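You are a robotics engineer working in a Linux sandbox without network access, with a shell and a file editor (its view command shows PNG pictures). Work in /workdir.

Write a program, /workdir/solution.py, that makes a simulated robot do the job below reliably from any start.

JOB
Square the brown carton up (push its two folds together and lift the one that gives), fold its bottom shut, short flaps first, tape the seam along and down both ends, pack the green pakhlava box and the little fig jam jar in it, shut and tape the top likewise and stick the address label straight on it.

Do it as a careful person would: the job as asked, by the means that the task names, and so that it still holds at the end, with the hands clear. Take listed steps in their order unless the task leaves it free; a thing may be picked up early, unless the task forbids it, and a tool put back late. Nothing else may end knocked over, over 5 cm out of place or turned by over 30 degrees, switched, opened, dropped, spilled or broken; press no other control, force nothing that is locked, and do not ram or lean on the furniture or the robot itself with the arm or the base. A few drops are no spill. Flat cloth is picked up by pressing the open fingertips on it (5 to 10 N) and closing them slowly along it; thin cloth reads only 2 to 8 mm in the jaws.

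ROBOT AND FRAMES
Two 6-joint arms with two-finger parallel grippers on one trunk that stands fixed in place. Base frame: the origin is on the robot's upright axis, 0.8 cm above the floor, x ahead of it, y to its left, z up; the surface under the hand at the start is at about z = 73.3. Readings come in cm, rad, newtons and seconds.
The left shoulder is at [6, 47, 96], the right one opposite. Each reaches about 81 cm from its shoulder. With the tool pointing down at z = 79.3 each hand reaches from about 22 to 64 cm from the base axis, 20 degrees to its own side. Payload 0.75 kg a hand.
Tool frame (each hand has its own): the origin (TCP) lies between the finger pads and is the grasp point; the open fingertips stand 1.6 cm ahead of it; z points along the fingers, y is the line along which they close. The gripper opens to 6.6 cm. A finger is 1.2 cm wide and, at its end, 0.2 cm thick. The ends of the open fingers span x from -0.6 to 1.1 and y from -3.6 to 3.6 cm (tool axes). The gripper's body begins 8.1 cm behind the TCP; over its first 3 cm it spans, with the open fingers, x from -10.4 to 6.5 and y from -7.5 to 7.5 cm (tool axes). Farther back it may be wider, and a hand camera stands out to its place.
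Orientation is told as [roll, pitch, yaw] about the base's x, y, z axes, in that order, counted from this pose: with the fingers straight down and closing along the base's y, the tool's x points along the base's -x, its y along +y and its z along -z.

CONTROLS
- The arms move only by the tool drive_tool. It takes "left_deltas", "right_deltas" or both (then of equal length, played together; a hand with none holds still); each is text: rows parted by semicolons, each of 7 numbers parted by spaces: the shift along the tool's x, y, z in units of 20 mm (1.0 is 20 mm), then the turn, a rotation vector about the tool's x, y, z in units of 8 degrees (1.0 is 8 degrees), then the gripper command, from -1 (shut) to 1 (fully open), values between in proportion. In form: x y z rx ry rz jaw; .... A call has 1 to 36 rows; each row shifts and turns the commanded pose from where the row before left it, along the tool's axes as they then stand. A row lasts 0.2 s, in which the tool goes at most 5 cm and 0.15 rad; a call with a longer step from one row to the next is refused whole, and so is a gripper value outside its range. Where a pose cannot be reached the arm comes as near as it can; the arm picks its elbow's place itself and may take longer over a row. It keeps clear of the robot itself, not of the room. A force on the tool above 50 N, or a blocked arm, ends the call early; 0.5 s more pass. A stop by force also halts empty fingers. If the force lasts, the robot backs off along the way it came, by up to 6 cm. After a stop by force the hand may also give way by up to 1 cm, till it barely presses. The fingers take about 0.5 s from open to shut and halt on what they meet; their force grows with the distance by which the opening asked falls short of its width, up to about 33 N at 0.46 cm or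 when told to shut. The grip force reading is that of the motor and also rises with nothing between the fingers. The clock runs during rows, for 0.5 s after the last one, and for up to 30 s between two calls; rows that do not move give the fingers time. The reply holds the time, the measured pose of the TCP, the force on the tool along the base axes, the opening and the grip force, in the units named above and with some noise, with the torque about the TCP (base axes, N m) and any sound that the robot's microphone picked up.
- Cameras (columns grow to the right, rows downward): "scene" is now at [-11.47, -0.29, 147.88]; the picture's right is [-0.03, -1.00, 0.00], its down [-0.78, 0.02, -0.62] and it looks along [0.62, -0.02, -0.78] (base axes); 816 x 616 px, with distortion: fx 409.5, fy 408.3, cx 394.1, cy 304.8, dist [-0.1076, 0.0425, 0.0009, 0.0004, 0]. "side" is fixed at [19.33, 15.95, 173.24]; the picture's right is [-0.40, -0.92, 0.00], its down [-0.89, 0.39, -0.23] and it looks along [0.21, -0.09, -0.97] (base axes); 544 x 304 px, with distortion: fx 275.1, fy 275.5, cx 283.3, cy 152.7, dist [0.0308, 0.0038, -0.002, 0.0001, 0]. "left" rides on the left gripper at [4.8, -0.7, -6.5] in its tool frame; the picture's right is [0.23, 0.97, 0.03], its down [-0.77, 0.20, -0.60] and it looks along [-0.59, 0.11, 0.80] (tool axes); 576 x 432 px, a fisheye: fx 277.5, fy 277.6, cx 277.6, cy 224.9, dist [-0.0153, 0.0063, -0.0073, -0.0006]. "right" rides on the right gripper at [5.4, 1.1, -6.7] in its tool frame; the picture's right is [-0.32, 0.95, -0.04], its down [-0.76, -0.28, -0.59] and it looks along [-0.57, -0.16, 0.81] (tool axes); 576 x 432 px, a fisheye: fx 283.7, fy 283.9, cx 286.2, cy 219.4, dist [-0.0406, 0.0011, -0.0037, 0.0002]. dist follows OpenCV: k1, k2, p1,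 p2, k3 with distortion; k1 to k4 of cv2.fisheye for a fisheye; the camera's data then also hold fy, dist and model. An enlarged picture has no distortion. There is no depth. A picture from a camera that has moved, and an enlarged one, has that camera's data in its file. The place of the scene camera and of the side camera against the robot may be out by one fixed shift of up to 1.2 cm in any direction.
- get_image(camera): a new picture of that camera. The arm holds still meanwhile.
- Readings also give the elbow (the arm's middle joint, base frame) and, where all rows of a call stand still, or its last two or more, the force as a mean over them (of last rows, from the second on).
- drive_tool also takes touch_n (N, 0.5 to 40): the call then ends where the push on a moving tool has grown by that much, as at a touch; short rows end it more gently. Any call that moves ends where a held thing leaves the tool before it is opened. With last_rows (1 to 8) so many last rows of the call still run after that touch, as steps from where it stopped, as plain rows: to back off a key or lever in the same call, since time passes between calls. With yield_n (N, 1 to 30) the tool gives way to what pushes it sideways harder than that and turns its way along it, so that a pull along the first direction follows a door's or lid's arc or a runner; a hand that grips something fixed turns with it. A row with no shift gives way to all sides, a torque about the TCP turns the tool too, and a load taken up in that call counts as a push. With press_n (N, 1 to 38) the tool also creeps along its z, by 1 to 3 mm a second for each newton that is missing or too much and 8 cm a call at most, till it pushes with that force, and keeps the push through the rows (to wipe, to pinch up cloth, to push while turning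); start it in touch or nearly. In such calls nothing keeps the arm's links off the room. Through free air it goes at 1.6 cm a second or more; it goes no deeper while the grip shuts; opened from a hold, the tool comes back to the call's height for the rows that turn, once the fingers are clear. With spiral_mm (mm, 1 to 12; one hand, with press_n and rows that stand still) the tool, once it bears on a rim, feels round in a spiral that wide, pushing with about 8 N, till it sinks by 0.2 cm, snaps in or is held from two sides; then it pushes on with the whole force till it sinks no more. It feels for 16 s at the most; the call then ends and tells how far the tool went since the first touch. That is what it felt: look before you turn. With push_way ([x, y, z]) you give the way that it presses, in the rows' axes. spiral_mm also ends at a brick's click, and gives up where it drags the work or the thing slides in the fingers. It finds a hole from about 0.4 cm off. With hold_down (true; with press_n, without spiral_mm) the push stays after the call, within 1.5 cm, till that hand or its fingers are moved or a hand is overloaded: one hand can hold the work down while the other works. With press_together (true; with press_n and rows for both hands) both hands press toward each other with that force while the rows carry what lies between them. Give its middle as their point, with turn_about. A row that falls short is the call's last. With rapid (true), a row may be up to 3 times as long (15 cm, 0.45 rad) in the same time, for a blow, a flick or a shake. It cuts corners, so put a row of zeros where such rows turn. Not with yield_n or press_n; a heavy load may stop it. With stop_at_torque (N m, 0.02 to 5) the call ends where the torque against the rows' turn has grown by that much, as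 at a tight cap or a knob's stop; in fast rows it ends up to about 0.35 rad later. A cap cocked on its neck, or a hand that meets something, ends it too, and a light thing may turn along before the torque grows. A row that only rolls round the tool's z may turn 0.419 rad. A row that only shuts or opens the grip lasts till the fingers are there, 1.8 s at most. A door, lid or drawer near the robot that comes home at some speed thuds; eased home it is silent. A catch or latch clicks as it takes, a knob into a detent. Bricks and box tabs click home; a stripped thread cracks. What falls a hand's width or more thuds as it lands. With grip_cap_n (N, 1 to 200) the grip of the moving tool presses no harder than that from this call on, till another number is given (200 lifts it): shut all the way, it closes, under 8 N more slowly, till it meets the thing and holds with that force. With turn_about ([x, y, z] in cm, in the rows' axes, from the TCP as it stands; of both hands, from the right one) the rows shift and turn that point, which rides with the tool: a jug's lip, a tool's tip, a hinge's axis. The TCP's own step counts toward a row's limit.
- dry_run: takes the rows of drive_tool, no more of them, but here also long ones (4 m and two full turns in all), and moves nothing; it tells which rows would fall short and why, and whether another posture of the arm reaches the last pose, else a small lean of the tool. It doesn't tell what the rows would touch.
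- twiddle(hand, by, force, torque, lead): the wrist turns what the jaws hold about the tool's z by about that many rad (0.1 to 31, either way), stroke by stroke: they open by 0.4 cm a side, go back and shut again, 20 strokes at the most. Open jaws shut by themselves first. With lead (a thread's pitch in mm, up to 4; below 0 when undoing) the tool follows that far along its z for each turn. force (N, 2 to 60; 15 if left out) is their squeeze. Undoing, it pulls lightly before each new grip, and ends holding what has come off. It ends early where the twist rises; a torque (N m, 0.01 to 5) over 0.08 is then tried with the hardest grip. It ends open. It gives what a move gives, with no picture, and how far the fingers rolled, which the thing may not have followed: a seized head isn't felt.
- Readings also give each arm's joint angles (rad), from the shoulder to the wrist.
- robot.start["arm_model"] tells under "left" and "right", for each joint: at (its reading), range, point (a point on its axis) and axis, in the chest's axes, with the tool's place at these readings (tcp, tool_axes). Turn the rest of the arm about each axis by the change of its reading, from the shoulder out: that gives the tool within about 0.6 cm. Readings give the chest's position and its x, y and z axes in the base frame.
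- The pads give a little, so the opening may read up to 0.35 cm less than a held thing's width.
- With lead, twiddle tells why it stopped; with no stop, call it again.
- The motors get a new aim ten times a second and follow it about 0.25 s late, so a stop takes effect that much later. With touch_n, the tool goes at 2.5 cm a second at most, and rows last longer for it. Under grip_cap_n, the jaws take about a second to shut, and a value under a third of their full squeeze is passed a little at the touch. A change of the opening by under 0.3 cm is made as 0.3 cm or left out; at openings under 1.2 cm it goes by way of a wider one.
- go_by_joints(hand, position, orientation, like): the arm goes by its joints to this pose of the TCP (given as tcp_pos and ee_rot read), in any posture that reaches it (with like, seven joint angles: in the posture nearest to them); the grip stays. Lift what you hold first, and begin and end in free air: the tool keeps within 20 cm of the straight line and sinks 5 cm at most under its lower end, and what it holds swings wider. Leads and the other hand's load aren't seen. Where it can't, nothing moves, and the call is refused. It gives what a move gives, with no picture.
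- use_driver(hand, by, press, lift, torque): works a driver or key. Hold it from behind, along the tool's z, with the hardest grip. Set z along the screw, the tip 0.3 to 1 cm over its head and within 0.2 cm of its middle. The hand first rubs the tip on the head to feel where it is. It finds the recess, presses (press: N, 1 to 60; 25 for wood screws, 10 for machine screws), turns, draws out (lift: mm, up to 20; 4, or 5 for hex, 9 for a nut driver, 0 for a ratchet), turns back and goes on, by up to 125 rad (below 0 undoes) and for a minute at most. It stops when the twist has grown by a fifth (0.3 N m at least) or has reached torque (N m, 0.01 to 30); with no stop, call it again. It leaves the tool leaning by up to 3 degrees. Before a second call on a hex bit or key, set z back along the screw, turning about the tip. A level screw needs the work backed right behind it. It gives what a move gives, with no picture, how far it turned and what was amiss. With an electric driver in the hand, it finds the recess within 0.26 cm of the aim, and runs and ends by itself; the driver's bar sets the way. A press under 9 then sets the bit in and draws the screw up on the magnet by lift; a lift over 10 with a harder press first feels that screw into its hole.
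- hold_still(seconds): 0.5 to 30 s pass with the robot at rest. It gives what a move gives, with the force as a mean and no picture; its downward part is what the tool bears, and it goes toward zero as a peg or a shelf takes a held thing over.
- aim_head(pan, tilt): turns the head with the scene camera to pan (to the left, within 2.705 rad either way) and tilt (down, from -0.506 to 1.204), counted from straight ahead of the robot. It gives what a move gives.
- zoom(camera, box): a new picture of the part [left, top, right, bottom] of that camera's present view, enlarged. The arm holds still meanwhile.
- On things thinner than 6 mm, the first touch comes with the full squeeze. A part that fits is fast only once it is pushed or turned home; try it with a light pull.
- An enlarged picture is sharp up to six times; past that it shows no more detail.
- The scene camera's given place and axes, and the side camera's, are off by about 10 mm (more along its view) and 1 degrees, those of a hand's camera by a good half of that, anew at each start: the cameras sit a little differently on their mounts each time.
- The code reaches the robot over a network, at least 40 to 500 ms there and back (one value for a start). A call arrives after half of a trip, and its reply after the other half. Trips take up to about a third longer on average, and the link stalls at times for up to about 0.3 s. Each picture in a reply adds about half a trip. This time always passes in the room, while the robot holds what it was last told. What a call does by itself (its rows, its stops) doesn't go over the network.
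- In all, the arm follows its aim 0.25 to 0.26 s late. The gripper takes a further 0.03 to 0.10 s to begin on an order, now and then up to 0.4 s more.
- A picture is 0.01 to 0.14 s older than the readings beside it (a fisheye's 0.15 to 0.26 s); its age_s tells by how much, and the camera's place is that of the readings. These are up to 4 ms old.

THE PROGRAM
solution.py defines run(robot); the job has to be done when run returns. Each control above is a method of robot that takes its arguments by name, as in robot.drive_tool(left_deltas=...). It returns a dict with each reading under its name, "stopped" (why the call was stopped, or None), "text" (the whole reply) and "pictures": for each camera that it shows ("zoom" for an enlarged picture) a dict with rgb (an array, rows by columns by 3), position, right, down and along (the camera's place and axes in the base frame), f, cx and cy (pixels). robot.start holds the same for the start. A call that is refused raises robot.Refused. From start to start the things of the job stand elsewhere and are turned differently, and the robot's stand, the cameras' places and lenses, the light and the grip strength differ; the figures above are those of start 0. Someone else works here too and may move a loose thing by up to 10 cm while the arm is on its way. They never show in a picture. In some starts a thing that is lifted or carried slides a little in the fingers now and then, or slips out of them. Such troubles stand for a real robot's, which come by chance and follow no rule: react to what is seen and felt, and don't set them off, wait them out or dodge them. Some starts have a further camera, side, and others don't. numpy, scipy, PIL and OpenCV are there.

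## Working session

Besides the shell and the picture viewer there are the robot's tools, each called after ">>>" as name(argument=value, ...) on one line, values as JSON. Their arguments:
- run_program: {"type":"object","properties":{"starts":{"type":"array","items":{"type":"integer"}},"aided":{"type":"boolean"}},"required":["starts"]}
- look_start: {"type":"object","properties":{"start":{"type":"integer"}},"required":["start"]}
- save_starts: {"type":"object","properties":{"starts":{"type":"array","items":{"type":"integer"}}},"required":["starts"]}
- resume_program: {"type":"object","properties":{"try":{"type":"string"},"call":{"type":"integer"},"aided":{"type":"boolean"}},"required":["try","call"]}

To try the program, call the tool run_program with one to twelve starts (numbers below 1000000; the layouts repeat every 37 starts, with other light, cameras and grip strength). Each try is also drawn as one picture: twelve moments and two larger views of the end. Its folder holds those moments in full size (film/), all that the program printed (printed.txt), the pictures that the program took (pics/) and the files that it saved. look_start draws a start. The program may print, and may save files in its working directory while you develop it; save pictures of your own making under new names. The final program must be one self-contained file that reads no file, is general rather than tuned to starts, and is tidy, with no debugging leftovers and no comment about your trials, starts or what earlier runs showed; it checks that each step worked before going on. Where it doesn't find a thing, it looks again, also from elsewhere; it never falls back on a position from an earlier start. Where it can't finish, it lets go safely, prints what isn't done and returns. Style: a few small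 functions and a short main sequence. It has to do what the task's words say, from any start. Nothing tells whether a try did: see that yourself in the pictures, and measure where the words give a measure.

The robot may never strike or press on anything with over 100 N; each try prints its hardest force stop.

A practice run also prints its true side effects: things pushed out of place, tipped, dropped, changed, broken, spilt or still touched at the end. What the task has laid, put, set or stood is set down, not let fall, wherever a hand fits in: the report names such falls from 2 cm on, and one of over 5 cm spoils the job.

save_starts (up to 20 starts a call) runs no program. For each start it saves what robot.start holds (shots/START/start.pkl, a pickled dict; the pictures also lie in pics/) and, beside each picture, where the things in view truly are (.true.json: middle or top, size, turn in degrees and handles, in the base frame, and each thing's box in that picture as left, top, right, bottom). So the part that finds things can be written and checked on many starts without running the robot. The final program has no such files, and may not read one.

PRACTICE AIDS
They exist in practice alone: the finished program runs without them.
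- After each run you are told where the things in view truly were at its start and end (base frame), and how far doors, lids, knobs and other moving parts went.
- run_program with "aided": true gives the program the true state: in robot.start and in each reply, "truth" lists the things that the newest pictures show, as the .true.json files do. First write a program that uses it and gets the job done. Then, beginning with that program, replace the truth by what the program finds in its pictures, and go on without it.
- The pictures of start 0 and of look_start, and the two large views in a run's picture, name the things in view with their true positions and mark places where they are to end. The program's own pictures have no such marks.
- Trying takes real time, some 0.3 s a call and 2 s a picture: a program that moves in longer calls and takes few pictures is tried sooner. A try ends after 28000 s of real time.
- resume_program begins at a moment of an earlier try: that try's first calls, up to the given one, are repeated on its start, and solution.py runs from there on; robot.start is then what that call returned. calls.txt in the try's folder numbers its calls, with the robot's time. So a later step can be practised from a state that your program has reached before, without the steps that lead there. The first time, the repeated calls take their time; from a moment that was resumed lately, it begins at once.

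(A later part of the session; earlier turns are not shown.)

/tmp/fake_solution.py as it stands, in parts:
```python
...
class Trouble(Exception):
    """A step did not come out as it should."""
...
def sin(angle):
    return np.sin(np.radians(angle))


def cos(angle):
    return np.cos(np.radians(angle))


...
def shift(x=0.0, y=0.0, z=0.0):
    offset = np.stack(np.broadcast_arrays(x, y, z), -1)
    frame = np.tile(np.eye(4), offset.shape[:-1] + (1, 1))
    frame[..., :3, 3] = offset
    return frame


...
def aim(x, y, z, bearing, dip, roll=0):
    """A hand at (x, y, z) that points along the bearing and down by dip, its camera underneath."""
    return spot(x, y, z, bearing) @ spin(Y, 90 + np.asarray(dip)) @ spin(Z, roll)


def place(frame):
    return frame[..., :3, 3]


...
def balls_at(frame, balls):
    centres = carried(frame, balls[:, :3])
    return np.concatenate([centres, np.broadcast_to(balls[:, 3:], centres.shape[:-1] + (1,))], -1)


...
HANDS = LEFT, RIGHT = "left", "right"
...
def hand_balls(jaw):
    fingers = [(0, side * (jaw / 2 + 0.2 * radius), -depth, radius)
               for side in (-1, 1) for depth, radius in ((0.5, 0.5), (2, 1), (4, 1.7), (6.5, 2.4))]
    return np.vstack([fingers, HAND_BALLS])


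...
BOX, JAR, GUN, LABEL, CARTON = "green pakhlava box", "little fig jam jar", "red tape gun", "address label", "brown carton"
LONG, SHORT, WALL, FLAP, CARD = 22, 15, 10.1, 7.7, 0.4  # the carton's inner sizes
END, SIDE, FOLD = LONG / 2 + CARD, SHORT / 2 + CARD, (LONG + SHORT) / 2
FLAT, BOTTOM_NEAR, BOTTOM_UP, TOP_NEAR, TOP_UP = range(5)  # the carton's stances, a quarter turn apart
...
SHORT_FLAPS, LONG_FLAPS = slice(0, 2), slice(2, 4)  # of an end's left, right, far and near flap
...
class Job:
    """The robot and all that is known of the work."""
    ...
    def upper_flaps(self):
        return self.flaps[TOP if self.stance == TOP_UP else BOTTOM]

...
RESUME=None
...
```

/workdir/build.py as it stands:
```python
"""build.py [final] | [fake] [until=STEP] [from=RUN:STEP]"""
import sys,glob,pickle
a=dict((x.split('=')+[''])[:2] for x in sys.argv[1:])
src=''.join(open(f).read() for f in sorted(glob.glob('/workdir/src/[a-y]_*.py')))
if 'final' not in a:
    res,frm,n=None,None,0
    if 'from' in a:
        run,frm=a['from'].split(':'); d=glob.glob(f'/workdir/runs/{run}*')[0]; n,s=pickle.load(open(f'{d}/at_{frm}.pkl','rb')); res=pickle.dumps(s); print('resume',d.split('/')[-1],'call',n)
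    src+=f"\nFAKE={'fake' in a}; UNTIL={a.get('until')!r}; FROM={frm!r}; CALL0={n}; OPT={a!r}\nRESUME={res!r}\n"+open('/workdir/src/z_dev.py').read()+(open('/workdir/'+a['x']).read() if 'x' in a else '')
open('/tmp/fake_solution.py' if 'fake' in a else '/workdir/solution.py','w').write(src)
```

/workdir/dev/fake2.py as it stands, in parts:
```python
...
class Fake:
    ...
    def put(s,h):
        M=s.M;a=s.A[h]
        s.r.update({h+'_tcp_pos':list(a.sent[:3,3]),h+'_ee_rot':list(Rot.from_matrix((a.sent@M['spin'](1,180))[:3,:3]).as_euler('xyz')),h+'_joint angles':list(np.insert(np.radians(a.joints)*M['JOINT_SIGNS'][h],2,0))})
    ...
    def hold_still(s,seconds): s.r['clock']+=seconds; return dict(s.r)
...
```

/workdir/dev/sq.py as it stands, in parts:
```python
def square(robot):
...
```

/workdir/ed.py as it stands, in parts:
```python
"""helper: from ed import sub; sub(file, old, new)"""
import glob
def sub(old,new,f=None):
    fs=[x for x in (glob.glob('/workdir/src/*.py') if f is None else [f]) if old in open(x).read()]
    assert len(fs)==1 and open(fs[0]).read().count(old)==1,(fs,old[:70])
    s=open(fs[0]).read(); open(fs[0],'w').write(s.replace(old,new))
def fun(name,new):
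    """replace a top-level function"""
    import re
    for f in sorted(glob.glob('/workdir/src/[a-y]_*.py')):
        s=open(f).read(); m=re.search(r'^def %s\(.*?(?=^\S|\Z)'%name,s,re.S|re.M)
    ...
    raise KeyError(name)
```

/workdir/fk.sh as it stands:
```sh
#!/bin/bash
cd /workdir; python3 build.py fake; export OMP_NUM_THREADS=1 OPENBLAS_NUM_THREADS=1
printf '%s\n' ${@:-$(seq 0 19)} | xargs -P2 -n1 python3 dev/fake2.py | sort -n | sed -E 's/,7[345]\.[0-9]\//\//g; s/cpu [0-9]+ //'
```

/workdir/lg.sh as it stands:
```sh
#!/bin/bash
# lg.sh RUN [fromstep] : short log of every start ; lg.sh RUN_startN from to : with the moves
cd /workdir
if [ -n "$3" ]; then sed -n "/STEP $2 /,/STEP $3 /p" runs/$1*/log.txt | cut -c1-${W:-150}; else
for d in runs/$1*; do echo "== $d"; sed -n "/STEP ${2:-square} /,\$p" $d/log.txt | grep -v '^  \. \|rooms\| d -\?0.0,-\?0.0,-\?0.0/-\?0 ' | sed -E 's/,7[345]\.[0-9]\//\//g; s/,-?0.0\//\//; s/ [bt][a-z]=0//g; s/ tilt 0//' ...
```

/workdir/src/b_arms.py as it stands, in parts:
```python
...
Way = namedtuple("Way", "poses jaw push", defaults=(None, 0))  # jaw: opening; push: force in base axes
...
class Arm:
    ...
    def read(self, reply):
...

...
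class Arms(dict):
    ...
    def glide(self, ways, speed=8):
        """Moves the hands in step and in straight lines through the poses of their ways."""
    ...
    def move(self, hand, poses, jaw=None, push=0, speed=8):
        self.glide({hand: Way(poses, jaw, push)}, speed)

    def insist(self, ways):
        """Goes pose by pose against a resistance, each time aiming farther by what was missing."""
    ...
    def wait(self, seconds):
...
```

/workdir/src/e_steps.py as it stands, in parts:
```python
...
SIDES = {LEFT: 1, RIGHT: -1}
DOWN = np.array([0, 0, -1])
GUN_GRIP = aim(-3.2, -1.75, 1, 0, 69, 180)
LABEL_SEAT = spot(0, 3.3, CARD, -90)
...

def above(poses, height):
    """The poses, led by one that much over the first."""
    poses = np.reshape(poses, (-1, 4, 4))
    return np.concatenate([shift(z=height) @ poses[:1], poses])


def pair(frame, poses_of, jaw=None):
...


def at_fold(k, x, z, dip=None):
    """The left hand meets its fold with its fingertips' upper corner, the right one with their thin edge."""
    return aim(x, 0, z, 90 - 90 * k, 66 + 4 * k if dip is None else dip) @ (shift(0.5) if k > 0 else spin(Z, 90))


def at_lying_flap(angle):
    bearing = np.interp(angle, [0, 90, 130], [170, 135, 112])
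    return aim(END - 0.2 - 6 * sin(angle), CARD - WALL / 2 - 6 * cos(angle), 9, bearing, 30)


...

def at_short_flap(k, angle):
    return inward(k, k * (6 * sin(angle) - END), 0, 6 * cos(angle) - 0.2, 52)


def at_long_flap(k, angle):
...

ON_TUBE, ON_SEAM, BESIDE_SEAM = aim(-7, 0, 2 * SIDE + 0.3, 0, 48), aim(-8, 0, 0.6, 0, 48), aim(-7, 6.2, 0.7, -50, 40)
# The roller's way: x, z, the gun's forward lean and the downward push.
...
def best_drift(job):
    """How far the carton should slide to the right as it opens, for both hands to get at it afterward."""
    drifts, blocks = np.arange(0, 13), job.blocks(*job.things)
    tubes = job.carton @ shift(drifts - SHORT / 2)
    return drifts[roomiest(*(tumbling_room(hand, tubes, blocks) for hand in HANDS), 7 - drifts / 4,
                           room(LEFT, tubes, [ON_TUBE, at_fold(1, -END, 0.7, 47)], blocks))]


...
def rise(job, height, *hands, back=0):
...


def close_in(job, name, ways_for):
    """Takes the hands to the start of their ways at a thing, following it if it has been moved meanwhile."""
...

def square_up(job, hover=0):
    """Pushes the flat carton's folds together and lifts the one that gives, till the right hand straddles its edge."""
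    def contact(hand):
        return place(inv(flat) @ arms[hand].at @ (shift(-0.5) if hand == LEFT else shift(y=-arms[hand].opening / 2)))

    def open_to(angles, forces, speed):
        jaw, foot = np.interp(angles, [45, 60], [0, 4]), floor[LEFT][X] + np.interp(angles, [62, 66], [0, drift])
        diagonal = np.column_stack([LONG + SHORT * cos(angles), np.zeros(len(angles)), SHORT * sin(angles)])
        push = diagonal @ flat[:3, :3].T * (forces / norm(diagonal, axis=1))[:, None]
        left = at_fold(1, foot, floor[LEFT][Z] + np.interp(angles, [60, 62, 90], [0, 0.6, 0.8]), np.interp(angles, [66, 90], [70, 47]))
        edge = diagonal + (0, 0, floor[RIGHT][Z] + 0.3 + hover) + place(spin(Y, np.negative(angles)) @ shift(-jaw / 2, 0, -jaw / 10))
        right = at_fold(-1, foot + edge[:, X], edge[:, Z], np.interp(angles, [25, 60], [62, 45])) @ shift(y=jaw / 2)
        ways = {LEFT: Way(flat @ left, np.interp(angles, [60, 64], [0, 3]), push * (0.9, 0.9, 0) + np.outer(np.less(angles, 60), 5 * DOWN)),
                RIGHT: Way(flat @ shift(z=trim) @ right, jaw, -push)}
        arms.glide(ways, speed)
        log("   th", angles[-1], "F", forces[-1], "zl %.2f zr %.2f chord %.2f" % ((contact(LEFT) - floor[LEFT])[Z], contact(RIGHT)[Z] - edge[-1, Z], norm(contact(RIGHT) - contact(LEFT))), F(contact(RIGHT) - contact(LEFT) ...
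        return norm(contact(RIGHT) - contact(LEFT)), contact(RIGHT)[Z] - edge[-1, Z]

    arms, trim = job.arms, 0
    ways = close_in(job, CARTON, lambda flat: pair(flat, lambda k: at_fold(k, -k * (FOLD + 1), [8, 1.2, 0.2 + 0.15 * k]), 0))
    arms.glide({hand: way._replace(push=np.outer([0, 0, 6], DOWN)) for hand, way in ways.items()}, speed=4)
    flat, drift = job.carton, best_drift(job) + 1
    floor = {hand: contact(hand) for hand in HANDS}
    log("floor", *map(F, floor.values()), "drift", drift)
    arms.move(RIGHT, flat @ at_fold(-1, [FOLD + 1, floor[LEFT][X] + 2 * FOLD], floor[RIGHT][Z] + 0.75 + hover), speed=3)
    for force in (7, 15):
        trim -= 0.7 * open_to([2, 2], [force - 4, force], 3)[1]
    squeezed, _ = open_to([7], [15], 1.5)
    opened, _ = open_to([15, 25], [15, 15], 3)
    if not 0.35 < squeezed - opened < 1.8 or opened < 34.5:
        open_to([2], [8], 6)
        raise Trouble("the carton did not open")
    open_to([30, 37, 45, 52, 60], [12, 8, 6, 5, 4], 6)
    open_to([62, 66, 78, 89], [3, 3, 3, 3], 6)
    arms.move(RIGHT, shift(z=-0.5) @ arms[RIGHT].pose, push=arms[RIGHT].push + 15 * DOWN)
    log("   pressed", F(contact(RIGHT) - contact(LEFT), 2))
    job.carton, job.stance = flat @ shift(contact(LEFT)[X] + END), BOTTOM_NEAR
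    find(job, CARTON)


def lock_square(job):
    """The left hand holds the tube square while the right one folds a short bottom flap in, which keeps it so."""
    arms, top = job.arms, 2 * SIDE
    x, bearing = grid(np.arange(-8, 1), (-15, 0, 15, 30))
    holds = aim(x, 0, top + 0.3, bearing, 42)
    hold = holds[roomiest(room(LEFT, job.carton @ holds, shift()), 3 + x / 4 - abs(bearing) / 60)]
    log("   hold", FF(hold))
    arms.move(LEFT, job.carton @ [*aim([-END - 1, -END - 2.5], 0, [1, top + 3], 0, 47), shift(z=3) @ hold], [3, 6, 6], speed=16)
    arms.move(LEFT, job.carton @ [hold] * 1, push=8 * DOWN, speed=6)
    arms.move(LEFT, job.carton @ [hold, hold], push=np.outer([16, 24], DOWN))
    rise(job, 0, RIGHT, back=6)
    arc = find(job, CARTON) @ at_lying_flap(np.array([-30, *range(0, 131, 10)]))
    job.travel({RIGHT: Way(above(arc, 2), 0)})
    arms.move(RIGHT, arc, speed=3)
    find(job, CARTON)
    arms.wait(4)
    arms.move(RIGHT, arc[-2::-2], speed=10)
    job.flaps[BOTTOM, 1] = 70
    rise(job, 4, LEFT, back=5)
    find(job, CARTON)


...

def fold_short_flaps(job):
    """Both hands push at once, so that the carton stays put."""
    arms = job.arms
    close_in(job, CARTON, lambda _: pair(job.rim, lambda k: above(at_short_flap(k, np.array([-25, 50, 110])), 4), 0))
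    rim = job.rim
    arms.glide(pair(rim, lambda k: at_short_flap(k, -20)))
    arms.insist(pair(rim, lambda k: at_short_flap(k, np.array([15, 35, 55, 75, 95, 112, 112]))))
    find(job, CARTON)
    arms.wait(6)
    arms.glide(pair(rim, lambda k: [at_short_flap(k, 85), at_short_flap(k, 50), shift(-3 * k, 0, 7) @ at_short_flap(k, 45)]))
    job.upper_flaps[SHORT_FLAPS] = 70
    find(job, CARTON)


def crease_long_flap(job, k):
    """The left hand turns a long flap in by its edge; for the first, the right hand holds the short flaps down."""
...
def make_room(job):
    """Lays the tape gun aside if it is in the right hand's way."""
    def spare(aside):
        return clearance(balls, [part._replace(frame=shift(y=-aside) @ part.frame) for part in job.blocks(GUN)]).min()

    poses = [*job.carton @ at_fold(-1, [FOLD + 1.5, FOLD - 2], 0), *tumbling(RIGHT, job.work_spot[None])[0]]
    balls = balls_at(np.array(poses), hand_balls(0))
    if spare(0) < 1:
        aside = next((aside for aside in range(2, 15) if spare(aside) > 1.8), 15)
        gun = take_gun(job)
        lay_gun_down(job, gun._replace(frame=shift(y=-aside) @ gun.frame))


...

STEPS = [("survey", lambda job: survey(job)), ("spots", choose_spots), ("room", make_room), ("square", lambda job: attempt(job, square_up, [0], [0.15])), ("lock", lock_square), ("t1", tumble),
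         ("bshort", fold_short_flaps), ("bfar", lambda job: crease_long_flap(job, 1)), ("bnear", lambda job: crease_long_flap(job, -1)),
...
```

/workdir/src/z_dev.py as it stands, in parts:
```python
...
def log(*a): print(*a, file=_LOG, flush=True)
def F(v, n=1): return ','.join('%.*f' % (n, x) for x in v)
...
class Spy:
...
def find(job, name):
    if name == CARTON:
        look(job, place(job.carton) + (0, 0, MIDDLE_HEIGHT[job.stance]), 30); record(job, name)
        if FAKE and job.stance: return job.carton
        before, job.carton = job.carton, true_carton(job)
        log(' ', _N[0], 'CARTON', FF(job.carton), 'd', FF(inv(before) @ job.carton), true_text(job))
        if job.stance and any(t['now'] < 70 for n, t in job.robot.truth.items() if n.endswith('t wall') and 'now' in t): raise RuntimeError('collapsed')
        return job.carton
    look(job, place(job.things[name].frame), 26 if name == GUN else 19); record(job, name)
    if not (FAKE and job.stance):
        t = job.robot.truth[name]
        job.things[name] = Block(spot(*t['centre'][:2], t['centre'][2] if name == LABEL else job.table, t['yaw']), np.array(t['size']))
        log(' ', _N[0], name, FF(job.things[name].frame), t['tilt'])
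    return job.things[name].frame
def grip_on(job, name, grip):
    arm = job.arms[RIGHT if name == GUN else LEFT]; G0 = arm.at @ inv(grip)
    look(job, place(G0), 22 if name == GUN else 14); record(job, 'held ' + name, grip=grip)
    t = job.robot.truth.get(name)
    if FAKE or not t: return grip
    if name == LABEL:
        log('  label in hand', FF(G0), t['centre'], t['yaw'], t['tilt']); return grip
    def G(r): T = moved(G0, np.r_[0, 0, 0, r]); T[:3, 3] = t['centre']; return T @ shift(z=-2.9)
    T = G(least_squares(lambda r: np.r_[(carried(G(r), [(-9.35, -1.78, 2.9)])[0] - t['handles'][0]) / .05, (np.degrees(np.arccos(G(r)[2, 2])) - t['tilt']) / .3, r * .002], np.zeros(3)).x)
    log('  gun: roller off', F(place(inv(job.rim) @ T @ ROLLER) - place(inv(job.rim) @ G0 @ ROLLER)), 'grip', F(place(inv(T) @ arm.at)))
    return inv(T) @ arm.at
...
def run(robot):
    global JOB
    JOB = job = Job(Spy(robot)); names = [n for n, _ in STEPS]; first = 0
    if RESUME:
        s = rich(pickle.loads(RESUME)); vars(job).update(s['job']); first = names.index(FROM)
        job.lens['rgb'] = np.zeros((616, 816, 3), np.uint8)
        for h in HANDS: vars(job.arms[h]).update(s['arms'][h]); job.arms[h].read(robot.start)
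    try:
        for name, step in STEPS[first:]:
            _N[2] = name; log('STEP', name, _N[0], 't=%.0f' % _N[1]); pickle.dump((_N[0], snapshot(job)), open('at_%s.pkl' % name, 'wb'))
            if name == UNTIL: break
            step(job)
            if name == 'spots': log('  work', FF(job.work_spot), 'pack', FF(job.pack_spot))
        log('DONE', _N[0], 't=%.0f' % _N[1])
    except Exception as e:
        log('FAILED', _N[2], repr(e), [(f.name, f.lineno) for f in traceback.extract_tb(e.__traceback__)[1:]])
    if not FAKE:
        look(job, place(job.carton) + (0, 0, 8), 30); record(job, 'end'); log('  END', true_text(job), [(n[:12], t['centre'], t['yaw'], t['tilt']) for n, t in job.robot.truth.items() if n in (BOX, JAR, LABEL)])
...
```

>>> resume_program(try="063_start0", call=83, aided=true)

```text
start 0: the program crashed; ended at 166 s after 0 calls; force stops 0; side effects: none; picture: runs/064_start0/film.png
truly, at the start (base frame, cm): brown carton middle [44.0, -7.0, 73.4], turned -80.0 degrees; green pakhlava box middle [37.1, 32.1, 75.0], turned 0.0 degrees; brown carton inside top [39.6, -7.8, 81.1], turned -80.0 degrees; little fig jam jar middle [39.6, 20.7, 75.6], turned -108.0 degrees; address label middle [54.5, 27.6, 80.8], turned -91.0 degrees; label feeder middle [57.1, 27.6, 77.0], turned -91.0 degrees; brown carton left bottom flap middle [35.0, -5.0, 74.1], turned to 0.0 degrees (shut 90.0, open 0.0); brown carton front bottom flap middle [35.2, -8.6, 73.4], turned to 0.0 degrees (shut 90.0, open 0.0); brown carton left wall middle [43.4, -3.6, 74.1], turned to 2.0 degrees (shut 90.0, open 0.0); brown carton back bottom flap middle [37.8, -23.3, 74.3], turned to 0.0 degrees (shut 90.0, open 0.0); brown carton back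 wall middle [46.6, -21.8, 74.3], turned to 178.0 degrees (shut 90.0, open 0.0); brown carton left top flap middle [51.8, -2.1, 74.1], turned to 0.0 degrees (shut 90.0, open 0.0); brown carton front top flap middle [52.7, -5.5, 73.4], turned to 0.0 degrees (shut 90.0, open 0.0); brown carton back top flap middle [55.3, -20.3, 74.3], turned to 0.0 degrees (shut 90.0, open 0.0); red tape gun middle [48.4, -41.6, 76.1], turned 11.0 degrees
truly, at the end (base frame, cm): brown carton middle [33.0, -12.4, 85.9], turned -55.0 degrees; green pakhlava box middle [37.1, 32.1, 75.0], turned 0.0 degrees; brown carton inside top [39.2, -8.0, 90.4], turned -55.0 degrees; little fig jam jar middle [39.6, 20.7, 75.6], turned -108.0 degrees; address label middle [54.5, 27.6, 80.8], turned -91.0 degrees; brown carton left bottom flap middle [33.6, -0.1, 94.4], turned to 0.0 degrees (shut 90.0, open 0.0); brown carton right bottom flap middle [46.4, -18.4, 94.4], turned to 1.4 degrees (shut 90.0, open 0.0); brown carton left wall middle [33.6, -0.1, 85.9], turned to 78.2 degrees (shut 90.0, open 0.0); brown carton right wall middle [46.4, -18.5, 85.9], turned to 78.2 degrees (shut 90.0, open 0.0); brown carton left top flap middle [33.6, -0.1, 77.4], turned to -0.0 degrees (shut 90.0, open 0.0); brown carton right top flap middle [46.4, -18.5, 77.4], turned to 0.0 degrees (shut 90.0, open 0.0); brown carton front bottom flap middle [33.0, -12.4, 94.8], turned to 0.0 degrees (shut 90.0, open 0.0); brown carton back bottom flap middle [47.0, -6.2, 94.8], turned to 0.0 degrees (shut 90.0, open 0.0); brown carton back wall middle [47.0, -6.2, 85.9], turned to 101.8 degrees (shut 90.0, open 0.0); brown carton front top flap middle [32.9, -12.4, 77.0], turned to -0.7 degrees (shut 90.0, open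 0.0); brown carton back top flap middle [46.9, -6.3, 77.0], turned to 1.5 degrees (shut 90.0, open 0.0)
truly, parts that move: brown carton left bottom flap turns from 90 (shut) to 0 (open) degrees: 0 at the start, 0 to 0 on the way, 0 at the end; brown carton front bottom flap turns from 90 (shut) to 0 (open) degrees: 0 at the start, 0 to 0.4 on the way, 0 at the end; brown carton left wall turns from 90 (shut) to 0 (open) degrees: 2 at the start, 2 to 135 on the way, 78.2 at the end; brown carton back bottom flap turns from 90 (shut) to 0 (open) degrees: 0 at the start, 0 to 0 on the way, 0 at the end; brown carton back wall turns from 90 (shut) to 0 (open) degrees: 178 at the start, 45 to 178 on the way, 101.8 at the end; brown carton left top flap turns from 90 (shut) to 0 (open) degrees: 0 at the start, 0 to 0 on the way, -0 at the end; brown carton front top flap turns from 90 (shut) to 0 (open) degrees: 0 at the start, -0.7 to 1.2 on the way, -0.7 at the end; brown carton back top flap turns from 90 (shut) to 0 (open) degrees: 0 at the start, 0 to 1.8 on the way, 1.5 at the end
Traceback (most recent call last):
  File "solution.py", line 1109, in run
    JOB = job = Job(Spy(robot)); names = [n for n, _ in STEPS]; first = 0
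                ~~~^^^^^^^^^^^^
  File "solution.py", line 417, in __init__
    self.lens = robot.start["pictures"]["scene"]
                ~~~~~~~~~~~~~~~~~~~~~~~^^^^^^^^^
KeyError: 'scene'
```

```bash
cd /workdir && ./lg.sh 064 bshort | grep -v END
```

```text
== runs/064_start0
```

```bash
cd /workdir && cat > /tmp/e.py <<'E'
from ed import *
sub("""    JOB = job = Job(Spy(robot)); names""","""    spy = Spy(robot)
    if RESUME: spy.start = {**spy.hold_still(seconds=0.5), 'pictures': {'scene': pickle.loads(RESUME)['job']['lens']}}
    JOB = job = Job(spy); names""")
sub("job.arms[h].read(robot.start)","job.arms[h].read(spy.start)")
E
PYTHONPATH=. python3 /tmp/e.py; python3 build.py from=063_start0:bshort until=t2
```

```text
resume 063_start0 call 83
```

>>> resume_program(try="063_start0", call=83, aided=true)

```text
start 0: the program ran to its end; ended at 190 s after 14 calls; force stops 0; side effects: pc carton is still touched; pc carton back is still touched; picture: runs/065_start0/film.png
truly, at the start (base frame, cm): brown carton middle [44.0, -7.0, 73.4], turned -80.0 degrees; green pakhlava box middle [37.1, 32.1, 75.0], turned 0.0 degrees; brown carton inside top [39.6, -7.8, 81.1], turned -80.0 degrees; little fig jam jar middle [39.6, 20.7, 75.6], turned -108.0 degrees; address label middle [54.5, 27.6, 80.8], turned -91.0 degrees; label feeder middle [57.1, 27.6, 77.0], turned -91.0 degrees; brown carton left bottom flap middle [35.0, -5.0, 74.1], turned to 0.0 degrees (shut 90.0, open 0.0); brown carton front bottom flap middle [35.2, -8.6, 73.4], turned to 0.0 degrees (shut 90.0, open 0.0); brown carton left wall middle [43.4, -3.6, 74.1], turned to 2.0 degrees (shut 90.0, open 0.0); brown carton back bottom flap middle [37.8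, -23.3, 74.3], turned to 0.0 degrees (shut 90.0, open 0.0); brown carton back wall middle [46.6, -21.8, 74.3], turned to 178.0 degrees (shut 90.0, open 0.0); brown carton left top flap middle [51.8, -2.1, 74.1], turned to 0.0 degrees (shut 90.0, open 0.0); brown carton front top flap middle [52.7, -5.5, 73.4], turned to 0.0 degrees (shut 90.0, open 0.0); brown carton back top flap middle [55.3, -20.3, 74.3], turned to 0.0 degrees (shut 90.0, open 0.0); red tape gun middle [48.4, -41.6, 76.1], turned 11.0 degrees
truly, at the end (base frame, cm): brown carton middle [32.8, -9.6, 85.7], turned -11.0 degrees; green pakhlava box middle [37.1, 32.1, 75.0], turned 0.0 degrees; brown carton inside top [34.3, -2.2, 90.4], turned -11.0 degrees; little fig jam jar middle [39.6, 20.7, 75.6], turned -108.0 degrees; address label middle [54.5, 27.6, 80.8], turned -91.0 degrees; brown carton front bottom flap middle [32.8, -10.0, 94.6], turned to -1.5 degrees (shut 90.0, open 0.0); brown carton back bottom flap middle [47.8, -7.6, 94.8], turned to -1.5 degrees (shut 90.0, open 0.0); brown carton left bottom flap middle [29.5, -6.5, 94.3], turned to 1.5 degrees (shut 90.0, open 0.0); brown carton right bottom flap middle [51.1, -11.0, 94.3], turned to 1.5 degrees (shut 90.0, open 0.0); brown carton back wall middle [47.8, -7.5, 85.9], turned to 161.8 degrees (shut 90.0, open 0.0); brown carton left wall middle [29.5, -6.2, 85.8], turned to 18.2 degrees (shut 90.0, open 0.0); brown carton right wall middle [51.1, -10.9, 85.8], turned to 18.2 degrees (shut 90.0, open 0.0); brown carton left top flap middle [29.6, -6.0, 77.3], turned to -0.0 degrees (shut 90.0, open 0.0); brown carton right top flap middle [51.2, -10.7, 77.3], turned to 0.0 degrees (shut 90.0, open 0.0); brown carton back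 top flap middle [47.9, -7.2, 77.0], turned to -1.1 degrees (shut 90.0, open 0.0); brown carton front top flap middle [32.7, -10.3, 77.0], turned to -13.9 degrees (shut 90.0, open 0.0)
truly, parts that move: brown carton left bottom flap turns from 90 (shut) to 0 (open) degrees: 0 at the start, 0 to 5.9 on the way, 1.5 at the end; brown carton front bottom flap turns from 90 (shut) to 0 (open) degrees: 0 at the start, -2.2 to 0 on the way, -1.5 at the end; brown carton left wall turns from 90 (shut) to 0 (open) degrees: 2 at the start, 2 to 78.2 on the way, 18.2 at the end; brown carton back bottom flap turns from 90 (shut) to 0 (open) degrees: 0 at the start, -2.4 to 0 on the way, -1.5 at the end; brown carton back wall turns from 90 (shut) to 0 (open) degrees: 178 at the start, 101.8 to 178 on the way, 161.8 at the end; brown carton left top flap turns from 90 (shut) to 0 (open) degrees: 0 at the start, 0 to 0 on the way, -0 at the end; brown carton front top flap turns from 90 (shut) to 0 (open) degrees: 0 at the start, -13.9 to 0 on the way, -13.9 at the end; brown carton back top flap turns from 90 (shut) to 0 (open) degrees: 0 at the start, -4 to 1.5 on the way, -1.1 at the end
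```

```bash
cd /workdir && ./lg.sh 065 bshort | grep -v END
```

```text
== runs/065_start0
STEP bshort 84 t=167
  96 CARTON 41.3,-3.5/-11 d -4.1,4.2/44 z12.5 tilt 88 bb=-1 bf=-1 bl=1 br=1 tb=-1 tf=-13 wl=18 wr=18
FAILED bshort RuntimeError('collapsed') [('fold_short_flaps', 782), ('find', 1074)]
```

```bash
cd /workdir
cat > /tmp/e.py <<'E'
from ed import *
sub('''def above(poses, height):''','''def padded_tip(k, x, y, z, dip, jaw):
    """The lower fingertip of an open hand, which meets the work with its pad and so does not slip."""
    return aim(x, y, z, 90 - 90 * k, dip, -90 * k) @ shift(y=-k * jaw / 2)


def above(poses, height):''')
fun('at_short_flap','''
def at_short_flap(k, angle):
    return padded_tip(k, k * (6 * sin(angle) - END), -1.5 * k, 6 * cos(angle) - 0.2, 52, 3.5)
''')
fun('fold_short_flaps','''
def fold_short_flaps(job):
    """Both hands push at once, so that the carton stays put."""
    arms = job.arms
    close_in(job, CARTON, lambda _: pair(job.rim, lambda k: above(at_short_flap(k, np.array([-25, 50, 110])), 4), 3.5))
    rim = job.rim
    arms.glide(pair(rim, lambda k: [shift(z=1) @ at_short_flap(k, -20), at_short_flap(k, -5)]))
    for a in ([10, 20], [35, 50], [70, 90], [112, 112]):
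        arms.insist(pair(rim, lambda k: at_short_flap(k, np.array(a))))
        find(job, CARTON)
    arms.wait(6)
    arms.glide(pair(rim, lambda k: [at_short_flap(k, 85), at_short_flap(k, 50), shift(-3 * k, 0, 7) @ at_short_flap(k, 45)]))
    job.upper_flaps[SHORT_FLAPS] = 70
    find(job, CARTON)
''')
E
PYTHONPATH=. python3 /tmp/e.py; ./fk.sh 0 | cut -c1-250; python3 build.py from=063_start0:bshort until=t2
```

```text
0 work 40.0,-10.0/-56 pack 34.4,-1.7/-56 | DONE 318 t=641 room.r.q5=0
resume 063_start0 call 83
```

>>> resume_program(try="063_start0", call=83, aided=true)

```text
start 0: the program ran to its end; ended at 287 s after 57 calls; force stops 0; side effects: pc carton back bottom is still touched; pc carton front bottom is still touched; picture: runs/066_start0/film.png
truly, at the start (base frame, cm): brown carton middle [44.0, -7.0, 73.4], turned -80.0 degrees; green pakhlava box middle [37.1, 32.1, 75.0], turned 0.0 degrees; brown carton inside top [39.6, -7.8, 81.1], turned -80.0 degrees; little fig jam jar middle [39.6, 20.7, 75.6], turned -108.0 degrees; address label middle [54.5, 27.6, 80.8], turned -91.0 degrees; label feeder middle [57.1, 27.6, 77.0], turned -91.0 degrees; brown carton left bottom flap middle [35.0, -5.0, 74.1], turned to 0.0 degrees (shut 90.0, open 0.0); brown carton front bottom flap middle [35.2, -8.6, 73.4], turned to 0.0 degrees (shut 90.0, open 0.0); brown carton left wall middle [43.4, -3.6, 74.1], turned to 2.0 degrees (shut 90.0, open 0.0); brown carton back bottom flap middle [37.8, -23.3, 74.3], turned to 0.0 degrees (shut 90.0, open 0.0); brown carton back wall middle [46.6, -21.8, 74.3], turned to 178.0 degrees (shut 90.0, open 0.0); brown carton left top flap middle [51.8, -2.1, 74.1], turned to 0.0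 degrees (shut 90.0, open 0.0); brown carton front top flap middle [52.7, -5.5, 73.4], turned to 0.0 degrees (shut 90.0, open 0.0); brown carton back top flap middle [55.3, -20.3, 74.3], turned to 0.0 degrees (shut 90.0, open 0.0); red tape gun middle [48.4, -41.6, 76.1], turned 11.0 degrees
truly, at the end (base frame, cm): brown carton middle [33.5, -13.4, 85.9], turned -55.0 degrees; green pakhlava box middle [37.1, 32.1, 75.0], turned 0.0 degrees; brown carton inside top [39.8, -9.0, 90.4], turned -55.0 degrees; little fig jam jar middle [39.6, 20.7, 75.6], turned -108.0 degrees; address label middle [54.5, 27.6, 80.8], turned -91.0 degrees; brown carton left bottom flap middle [35.6, -2.8, 90.6], turned to 90.0 degrees (shut 90.0, open 0.0); brown carton left wall middle [33.3, 0.3, 85.9], turned to 90.7 degrees (shut 90.0, open 0.0); brown carton back bottom flap middle [42.9, -6.6, 90.9], turned to 90.3 degrees (shut 90.0, open 0.0); brown carton front bottom flap middle [36.7, -11.2, 90.9], turned to 90.3 degrees (shut 90.0, open 0.0); brown carton back wall middle [46.0, -4.4, 85.9], turned to 89.3 degrees (shut 90.0, open 0.0); brown carton left top flap middle [33.3, 0.3, 77.4], turned to -0.0 degrees (shut 90.0, open 0.0); brown carton right bottom flap middle [44.0, -14.9, 90.6], turned to 90.0 degrees (shut 90.0, open 0.0); brown carton right wall middle [46.2, -18.0, 85.9], turned to 90.7 degrees (shut 90.0, open 0.0); brown carton front top flap middle [33.6, -13.3, 77.0], turned to 1.3 degrees (shut 90.0, open 0.0); brown carton back top flap middle [45.9, -4.4, 77.0], turned to 1.2 degrees (shut 90.0, open 0.0); brown carton right top flap middle [46.2, -18.0, 77.4], turned to 0.0 degrees (shut 90.0, open 0.0)
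truly, parts that move: brown carton left bottom flap turns from 90 (shut) to 0 (open) degrees: 0 at the start, 0 to 116.6 on the way, 90 at the end; brown carton front bottom flap turns from 90 (shut) to 0 (open) degrees: 0 at the start, 0 to 90.3 on the way, 90.3 at the end; brown carton left wall turns from 90 (shut) to 0 (open) degrees: 2 at the start, 2 to 91 on the way, 90.7 at the end; brown carton back bottom flap turns from 90 (shut) to 0 (open) degrees: 0 at the start, -0.9 to 90.3 on the way, 90.3 at the end; brown carton back wall turns from 90 (shut) to 0 (open) degrees: 178 at the start, 89 to 178 on the way, 89.3 at the end; brown carton left top flap turns from 90 (shut) to 0 (open) degrees: 0 at the start, 0 to 0 on the way, -0 at the end; brown carton front top flap turns from 90 (shut) to 0 (open) degrees: 0 at the start, -0.7 to 4.2 on the way, 1.3 at the end; brown carton back top flap turns from 90 (shut) to 0 (open) degrees: 0 at the start, -1.4 to 1.5 on the way, 1.2 at the end
```

```bash
cd /workdir && ./lg.sh 066 bshort | grep -v END; ./lg.sh 066 bshort bfar | grep '^  \.'
```

```text
== runs/066_start0
STEP bshort 84 t=167
  91 CARTON 40.0,-9.4/-54 d 0.0,-0.3/1 z12.7 tilt 90 bl=15 br=12 tb=1 wl=88 wr=88
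  94 CARTON 39.8,-9.4/-54 d -0.1,-0.1/0 z12.7 tilt 90 bl=43 br=50 tb=1 wl=88 wr=88
  97 CARTON 39.6,-8.7/-55 d -0.7,0.3/-1 z12.7 tilt 90 bl=90 br=90 tb=1 wl=90 wr=90
  100 CARTON 39.5,-8.8/-56 d -0.0,-0.2/-1 z12.7 tilt 90 bl=116 br=115 wl=91 wr=91
  103 CARTON 39.5,-9.0/-56 d 0.2,-0.1/0 z12.7 tilt 90 bl=69 br=68 wl=89 wr=89
STEP bfar 103 t=202
STEP bnear 114 t=233
  115 CARTON 39.6,-8.9/-55 d 0.0,0.1/1 z12.7 tilt 90 bb=38 bl=85 br=86 wl=89 wr=89
STEP blong 123 t=255
  124 CARTON 39.8,-8.9/-54 d 0.0,0.2/1 z12.7 tilt 90 bb=37 bf=39 bl=86 br=86 tb=1 wl=89 wr=89
  136 CARTON 39.7,-9.0/-55 d 0.1,-0.1/-1 z12.7 tilt 90 bb=50 bf=52 bl=87 br=87 tf=1 wl=90 wr=90
STEP btape 138 t=285
FAILED btape KeyError('red tape gun') [('tape_seam', 877), ('take_gun', 838), ('close_in', 684), ('find', 1084)]
  . 86 travel:354 l e=0.1,-0.0,0.3 r0 F=-4,9,-3 w3.4 r e=0.1,0.0,0.1 r0 F=-13,-6,-4 w3.4
  . 88 fold_short_flaps:785 l e=0.0,-0.1,0.3 r0 F=-5,8,-2 w3.4 r e=0.0,-0.0,-0.0 r0 F=16,6,2 w3.4
  . 89 insist:334 l e=-0.2,0.0,0.3 r0 F=-6,9,-2 w3.4 r e=0.4,-0.5,-0.1 r1 F=16,5,1 w3.4
  . 90 insist:334 l e=-0.3,-0.2,0.3 r0 F=-7,12,0 w3.4 r e=1.0,-1.1,0.0 r1 F=16,3,2 w3.5
  . 92 insist:334 l e=-0.5,-0.3,0.5 r0 F=-8,11,0 w3.4 r e=1.2,-1.3,0.1 r2 F=16,3,3 w3.4
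  . 93 insist:334 l e=-0.7,-0.5,0.8 r1 F=-7,8,4 w3.3 r e=1.1,-1.3,0.1 r2 F=15,3,2 w3.4
  . 95 insist:334 l e=-0.5,-0.5,0.8 r1 F=-6,9,2 w3.6 r e=0.8,-0.6,0.3 r1 F=4,-1,6 w3.4
  . 96 insist:334 l e=-0.3,-0.3,0.9 r1 F=1,-3,7 w3.6 r e=0.3,-0.0,0.4 r1 F=2,1,6 w3.4
  . 98 insist:334 l e=-0.0,-0.3,0.6 r1 F=-0,-1,8 w3.6 r e=-0.3,0.6,0.3 r1 F=1,2,6 w3.4
  . 99 insist:334 l e=0.1,-0.1,0.3 r0 F=8,-14,-1 w3.6 r e=-1.0,1.1,0.3 r1 F=-11,-1,1 w3.4
  . 101 fold_short_flaps:789
  . 102 fold_short_flaps:790 l e=0.0,-0.2,-0.1 r0 F=0,-0,-5 w3.6 r e=-0.0,0.1,0.0 r0 F=-13,-6,-4 w3.4
```

```bash
cd /workdir
cat > /tmp/e.py <<'E'
from ed import *
fun('at_fold','''
def at_fold(k, x, z, dip=None):
    """The left hand meets its fold with the upper corner of its fingertips, the right one with a pad."""
    dip = 66 + 4 * k if dip is None else dip
    return aim(x, 0, z, 0, dip) @ shift(0.5) if k > 0 else padded_tip(k, x, 0, z, dip)
''')
sub("def padded_tip(k, x, y, z, dip, jaw):","def padded_tip(k, x, y, z, dip):")
sub("shift(y=-k * jaw / 2)","shift(y=-k * AJAR / 2)")
sub("52, 3.5)","52)")
sub("GUN_GRIP = aim","AJAR = 3.5\nGUN_GRIP = aim")
fun('fold_short_flaps','''
def fold_short_flaps(job):
    """Both hands push at once, so that the carton stays put, and a little off the middle, which keeps it square."""
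    arms = job.arms
    close_in(job, CARTON, lambda _: pair(job.rim, lambda k: above(at_short_flap(k, np.array([-25, 50, 110])), 4), AJAR))
    rim = job.rim
    arms.glide(pair(rim, lambda k: [shift(z=1) @ at_short_flap(k, -20), at_short_flap(k, -5)]))
    arms.insist(pair(rim, lambda k: at_short_flap(k, np.array([12, 30, 50, 70, 90, 112, 112]))))
    arms.wait(6)
    arms.glide(pair(rim, lambda k: [at_short_flap(k, 85), at_short_flap(k, 50), shift(-3 * k, 0, 7) @ at_short_flap(k, 45)]))
    job.upper_flaps[SHORT_FLAPS] = 70
    find(job, CARTON)
''')
fun('square_up','''
def square_up(job, hover=0):
    """Pushes the flat carton's folds together and lifts the one that gives, past upright so that it stays square."""
    def contact(hand):
        return place(inv(flat) @ arms[hand].at @ (shift(-0.5) if hand == LEFT else shift(y=-arms[hand].opening / 2)))

    def ways_at(angles, forces):
        foot = floor[LEFT][X] + np.interp(angles, [62, 66], [0, drift])
        diagonal = np.column_stack([LONG + SHORT * cos(angles), np.zeros(len(angles)), SHORT * sin(angles)])
        push = diagonal @ flat[:3, :3].T * (forces / norm(diagonal, axis=1))[:, None]
        left = at_fold(1, foot, floor[LEFT][Z] + np.interp(angles, [60, 62, 90], [0, 0.6, 0.8]), np.interp(angles, [66, 90], [70, 47]))
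        right = at_fold(-1, foot + diagonal[:, X], floor[RIGHT][Z] + CARD + hover + diagonal[:, Z], np.interp(angles, [25, 60, 90, 135], [62, 50, 50, 62]))
        return {LEFT: Way(flat @ left, np.interp(angles, [60, 64], [0, 3]), push * (0.9, 0.9, 0) + np.outer(np.less(angles, 60), 5 * DOWN)),
                RIGHT: Way(flat @ shift(z=trim) @ right, AJAR, np.outer(np.interp(angles, [78, 88, 100, 135], [0, 10, 10, 6]), DOWN) - push)}

    def open_to(angles, forces, speed):
        arms.glide(ways_at(angles, forces), speed)
        log("   th", angles[-1], "F", forces[-1], "zl %.2f zr %.2f chord %.2f" % ((contact(LEFT) - floor[LEFT])[Z], place(arms[RIGHT].at - arms[RIGHT].pose)[Z] + trim, norm(contact(RIGHT) - contact(LEFT))), F(contact(RIGHT) - contact(LEFT)))
        return norm(contact(RIGHT) - contact(LEFT))

    arms, trim = job.arms, 0
    ways = close_in(job, CARTON, lambda flat: {
        hand: Way(flat @ at_fold(k, -k * (FOLD + 1), [8, 1.2, 0.2 + 0.15 * k]), AJAR * (k < 0), np.outer([0, 0, 6], DOWN))
        for hand, k in SIDES.items()})
    arms.glide(ways, speed=4)
    flat, drift = job.carton, best_drift(job) + 1
    floor = {hand: contact(hand) for hand in HANDS}
    log("floor", *map(F, floor.values()), "drift", drift)
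    arms.move(RIGHT, flat @ at_fold(-1, [FOLD + 1, floor[LEFT][X] + 2 * FOLD], floor[RIGHT][Z] + 0.8 + hover), speed=3)
    for force in (7, 15):
        open_to([2, 2], [force - 4, force], 3)
        trim -= 0.7 * (place(arms[RIGHT].at - arms[RIGHT].pose)[Z] + trim)
    squeezed, opened = open_to([7], [15], 1.5), open_to([15, 25], [15, 15], 3)
    if not 0.35 < squeezed - opened < 1.8 or opened < 34.5:
        open_to([2], [8], 6)
        raise Trouble("the carton did not open")
    open_to([30, 37, 45, 52, 60, 62, 66, 78, 89], [12, 8, 6, 5, 4, 3, 3, 3, 3], 6)
    job.carton, job.stance = flat @ shift(contact(LEFT)[X] + END), BOTTOM_NEAR
    find(job, CARTON)
    arms.move(LEFT, job.carton @ at_fold(1, [-END - 1, -END - 8], [1, 19], 47), speed=16)
    arms.glide({RIGHT: ways_at([100, 112, 124, 135], [2, 1, 0, 0])[RIGHT]}, speed=6)
    find(job, CARTON)
    arms.wait(15)
    arms.move(RIGHT, ways_at([124, 112, 100, 90], 0)[RIGHT].poses, speed=4)
    rise(job, 0, RIGHT, back=5)
    find(job, CARTON)
''')
fun('lock_square','')
fun('at_lying_flap','')
sub(' ("lock", lock_square),','')
sub("[ON_TUBE, at_fold(1, -END, 0.7, 47)]","at_fold(1, -END, 1, np.array([70, 47]))")
sub("ON_TUBE, ON_SEAM, BESIDE_SEAM = aim(-7, 0, 2 * SIDE + 0.3, 0, 48), ","ON_SEAM, BESIDE_SEAM = ")
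sub("balls = balls_at(np.array(poses), hand_balls(0))","balls = balls_at(np.array(poses), hand_balls(AJAR))")
sub("""        t = job.robot.truth[name]
""","""        t = job.robot.truth.get(name)
        if not t: log('  NO TRUTH', name); return job.things[name].frame
""")
E
PYTHONPATH=. python3 /tmp/e.py; ./fk.sh | cut -c1-250 | cut -d'|' -f2 | sed 's/ DONE//' | tr '\n' ';'; python3 build.py; ls runs/066_start0/v*.jpg | tail -3
```

```text
 301 t=637 room.r.q5=0; 295 t=611 t1.l.littl=0.2 t1.r.q4=0; 301 t=640 room.r.q5=0 btape.r.q5=0 ttape.r.q5=0; 299 t=623 ; 291 t=616 box.l.littl=-0.1 jar.l.addre=-0.1; 294 t=611 jar.l.q3=0; 291 t=616 ; 297 t=621 btape.r.q3=0; 298 t=622 ; 296 t=605 btape.r.q3=0; 299 t=628 box.l.littl=-0.3; 294 t=597 square.l.q1=0 btape.r.q3=0 box.l.littl=-0.2 label.l.q3=0; 296 t=606 jar.l.q3=0; 286 t=585 t1.l.littl=0.1 bshort.r.q2=0 bnear.l.q5=0 btape.r.q5=0 ttape.r.q5=0; CLIPPED ROW ; 298 t=625 jar.l.q3=0; 297 t=618 square.l.q1=0; 294 t=599 label.l.body=0.1; 291 t=614 ; 296 t=605 room.r.q5=0 btape.r.q5=0 jar.l.q3=0 ttape.r.q5=0 label.l.body=-0.2;runs/066_start0/v136.jpg
runs/066_start0/v139.jpg
runs/066_start0/v140.jpg
```

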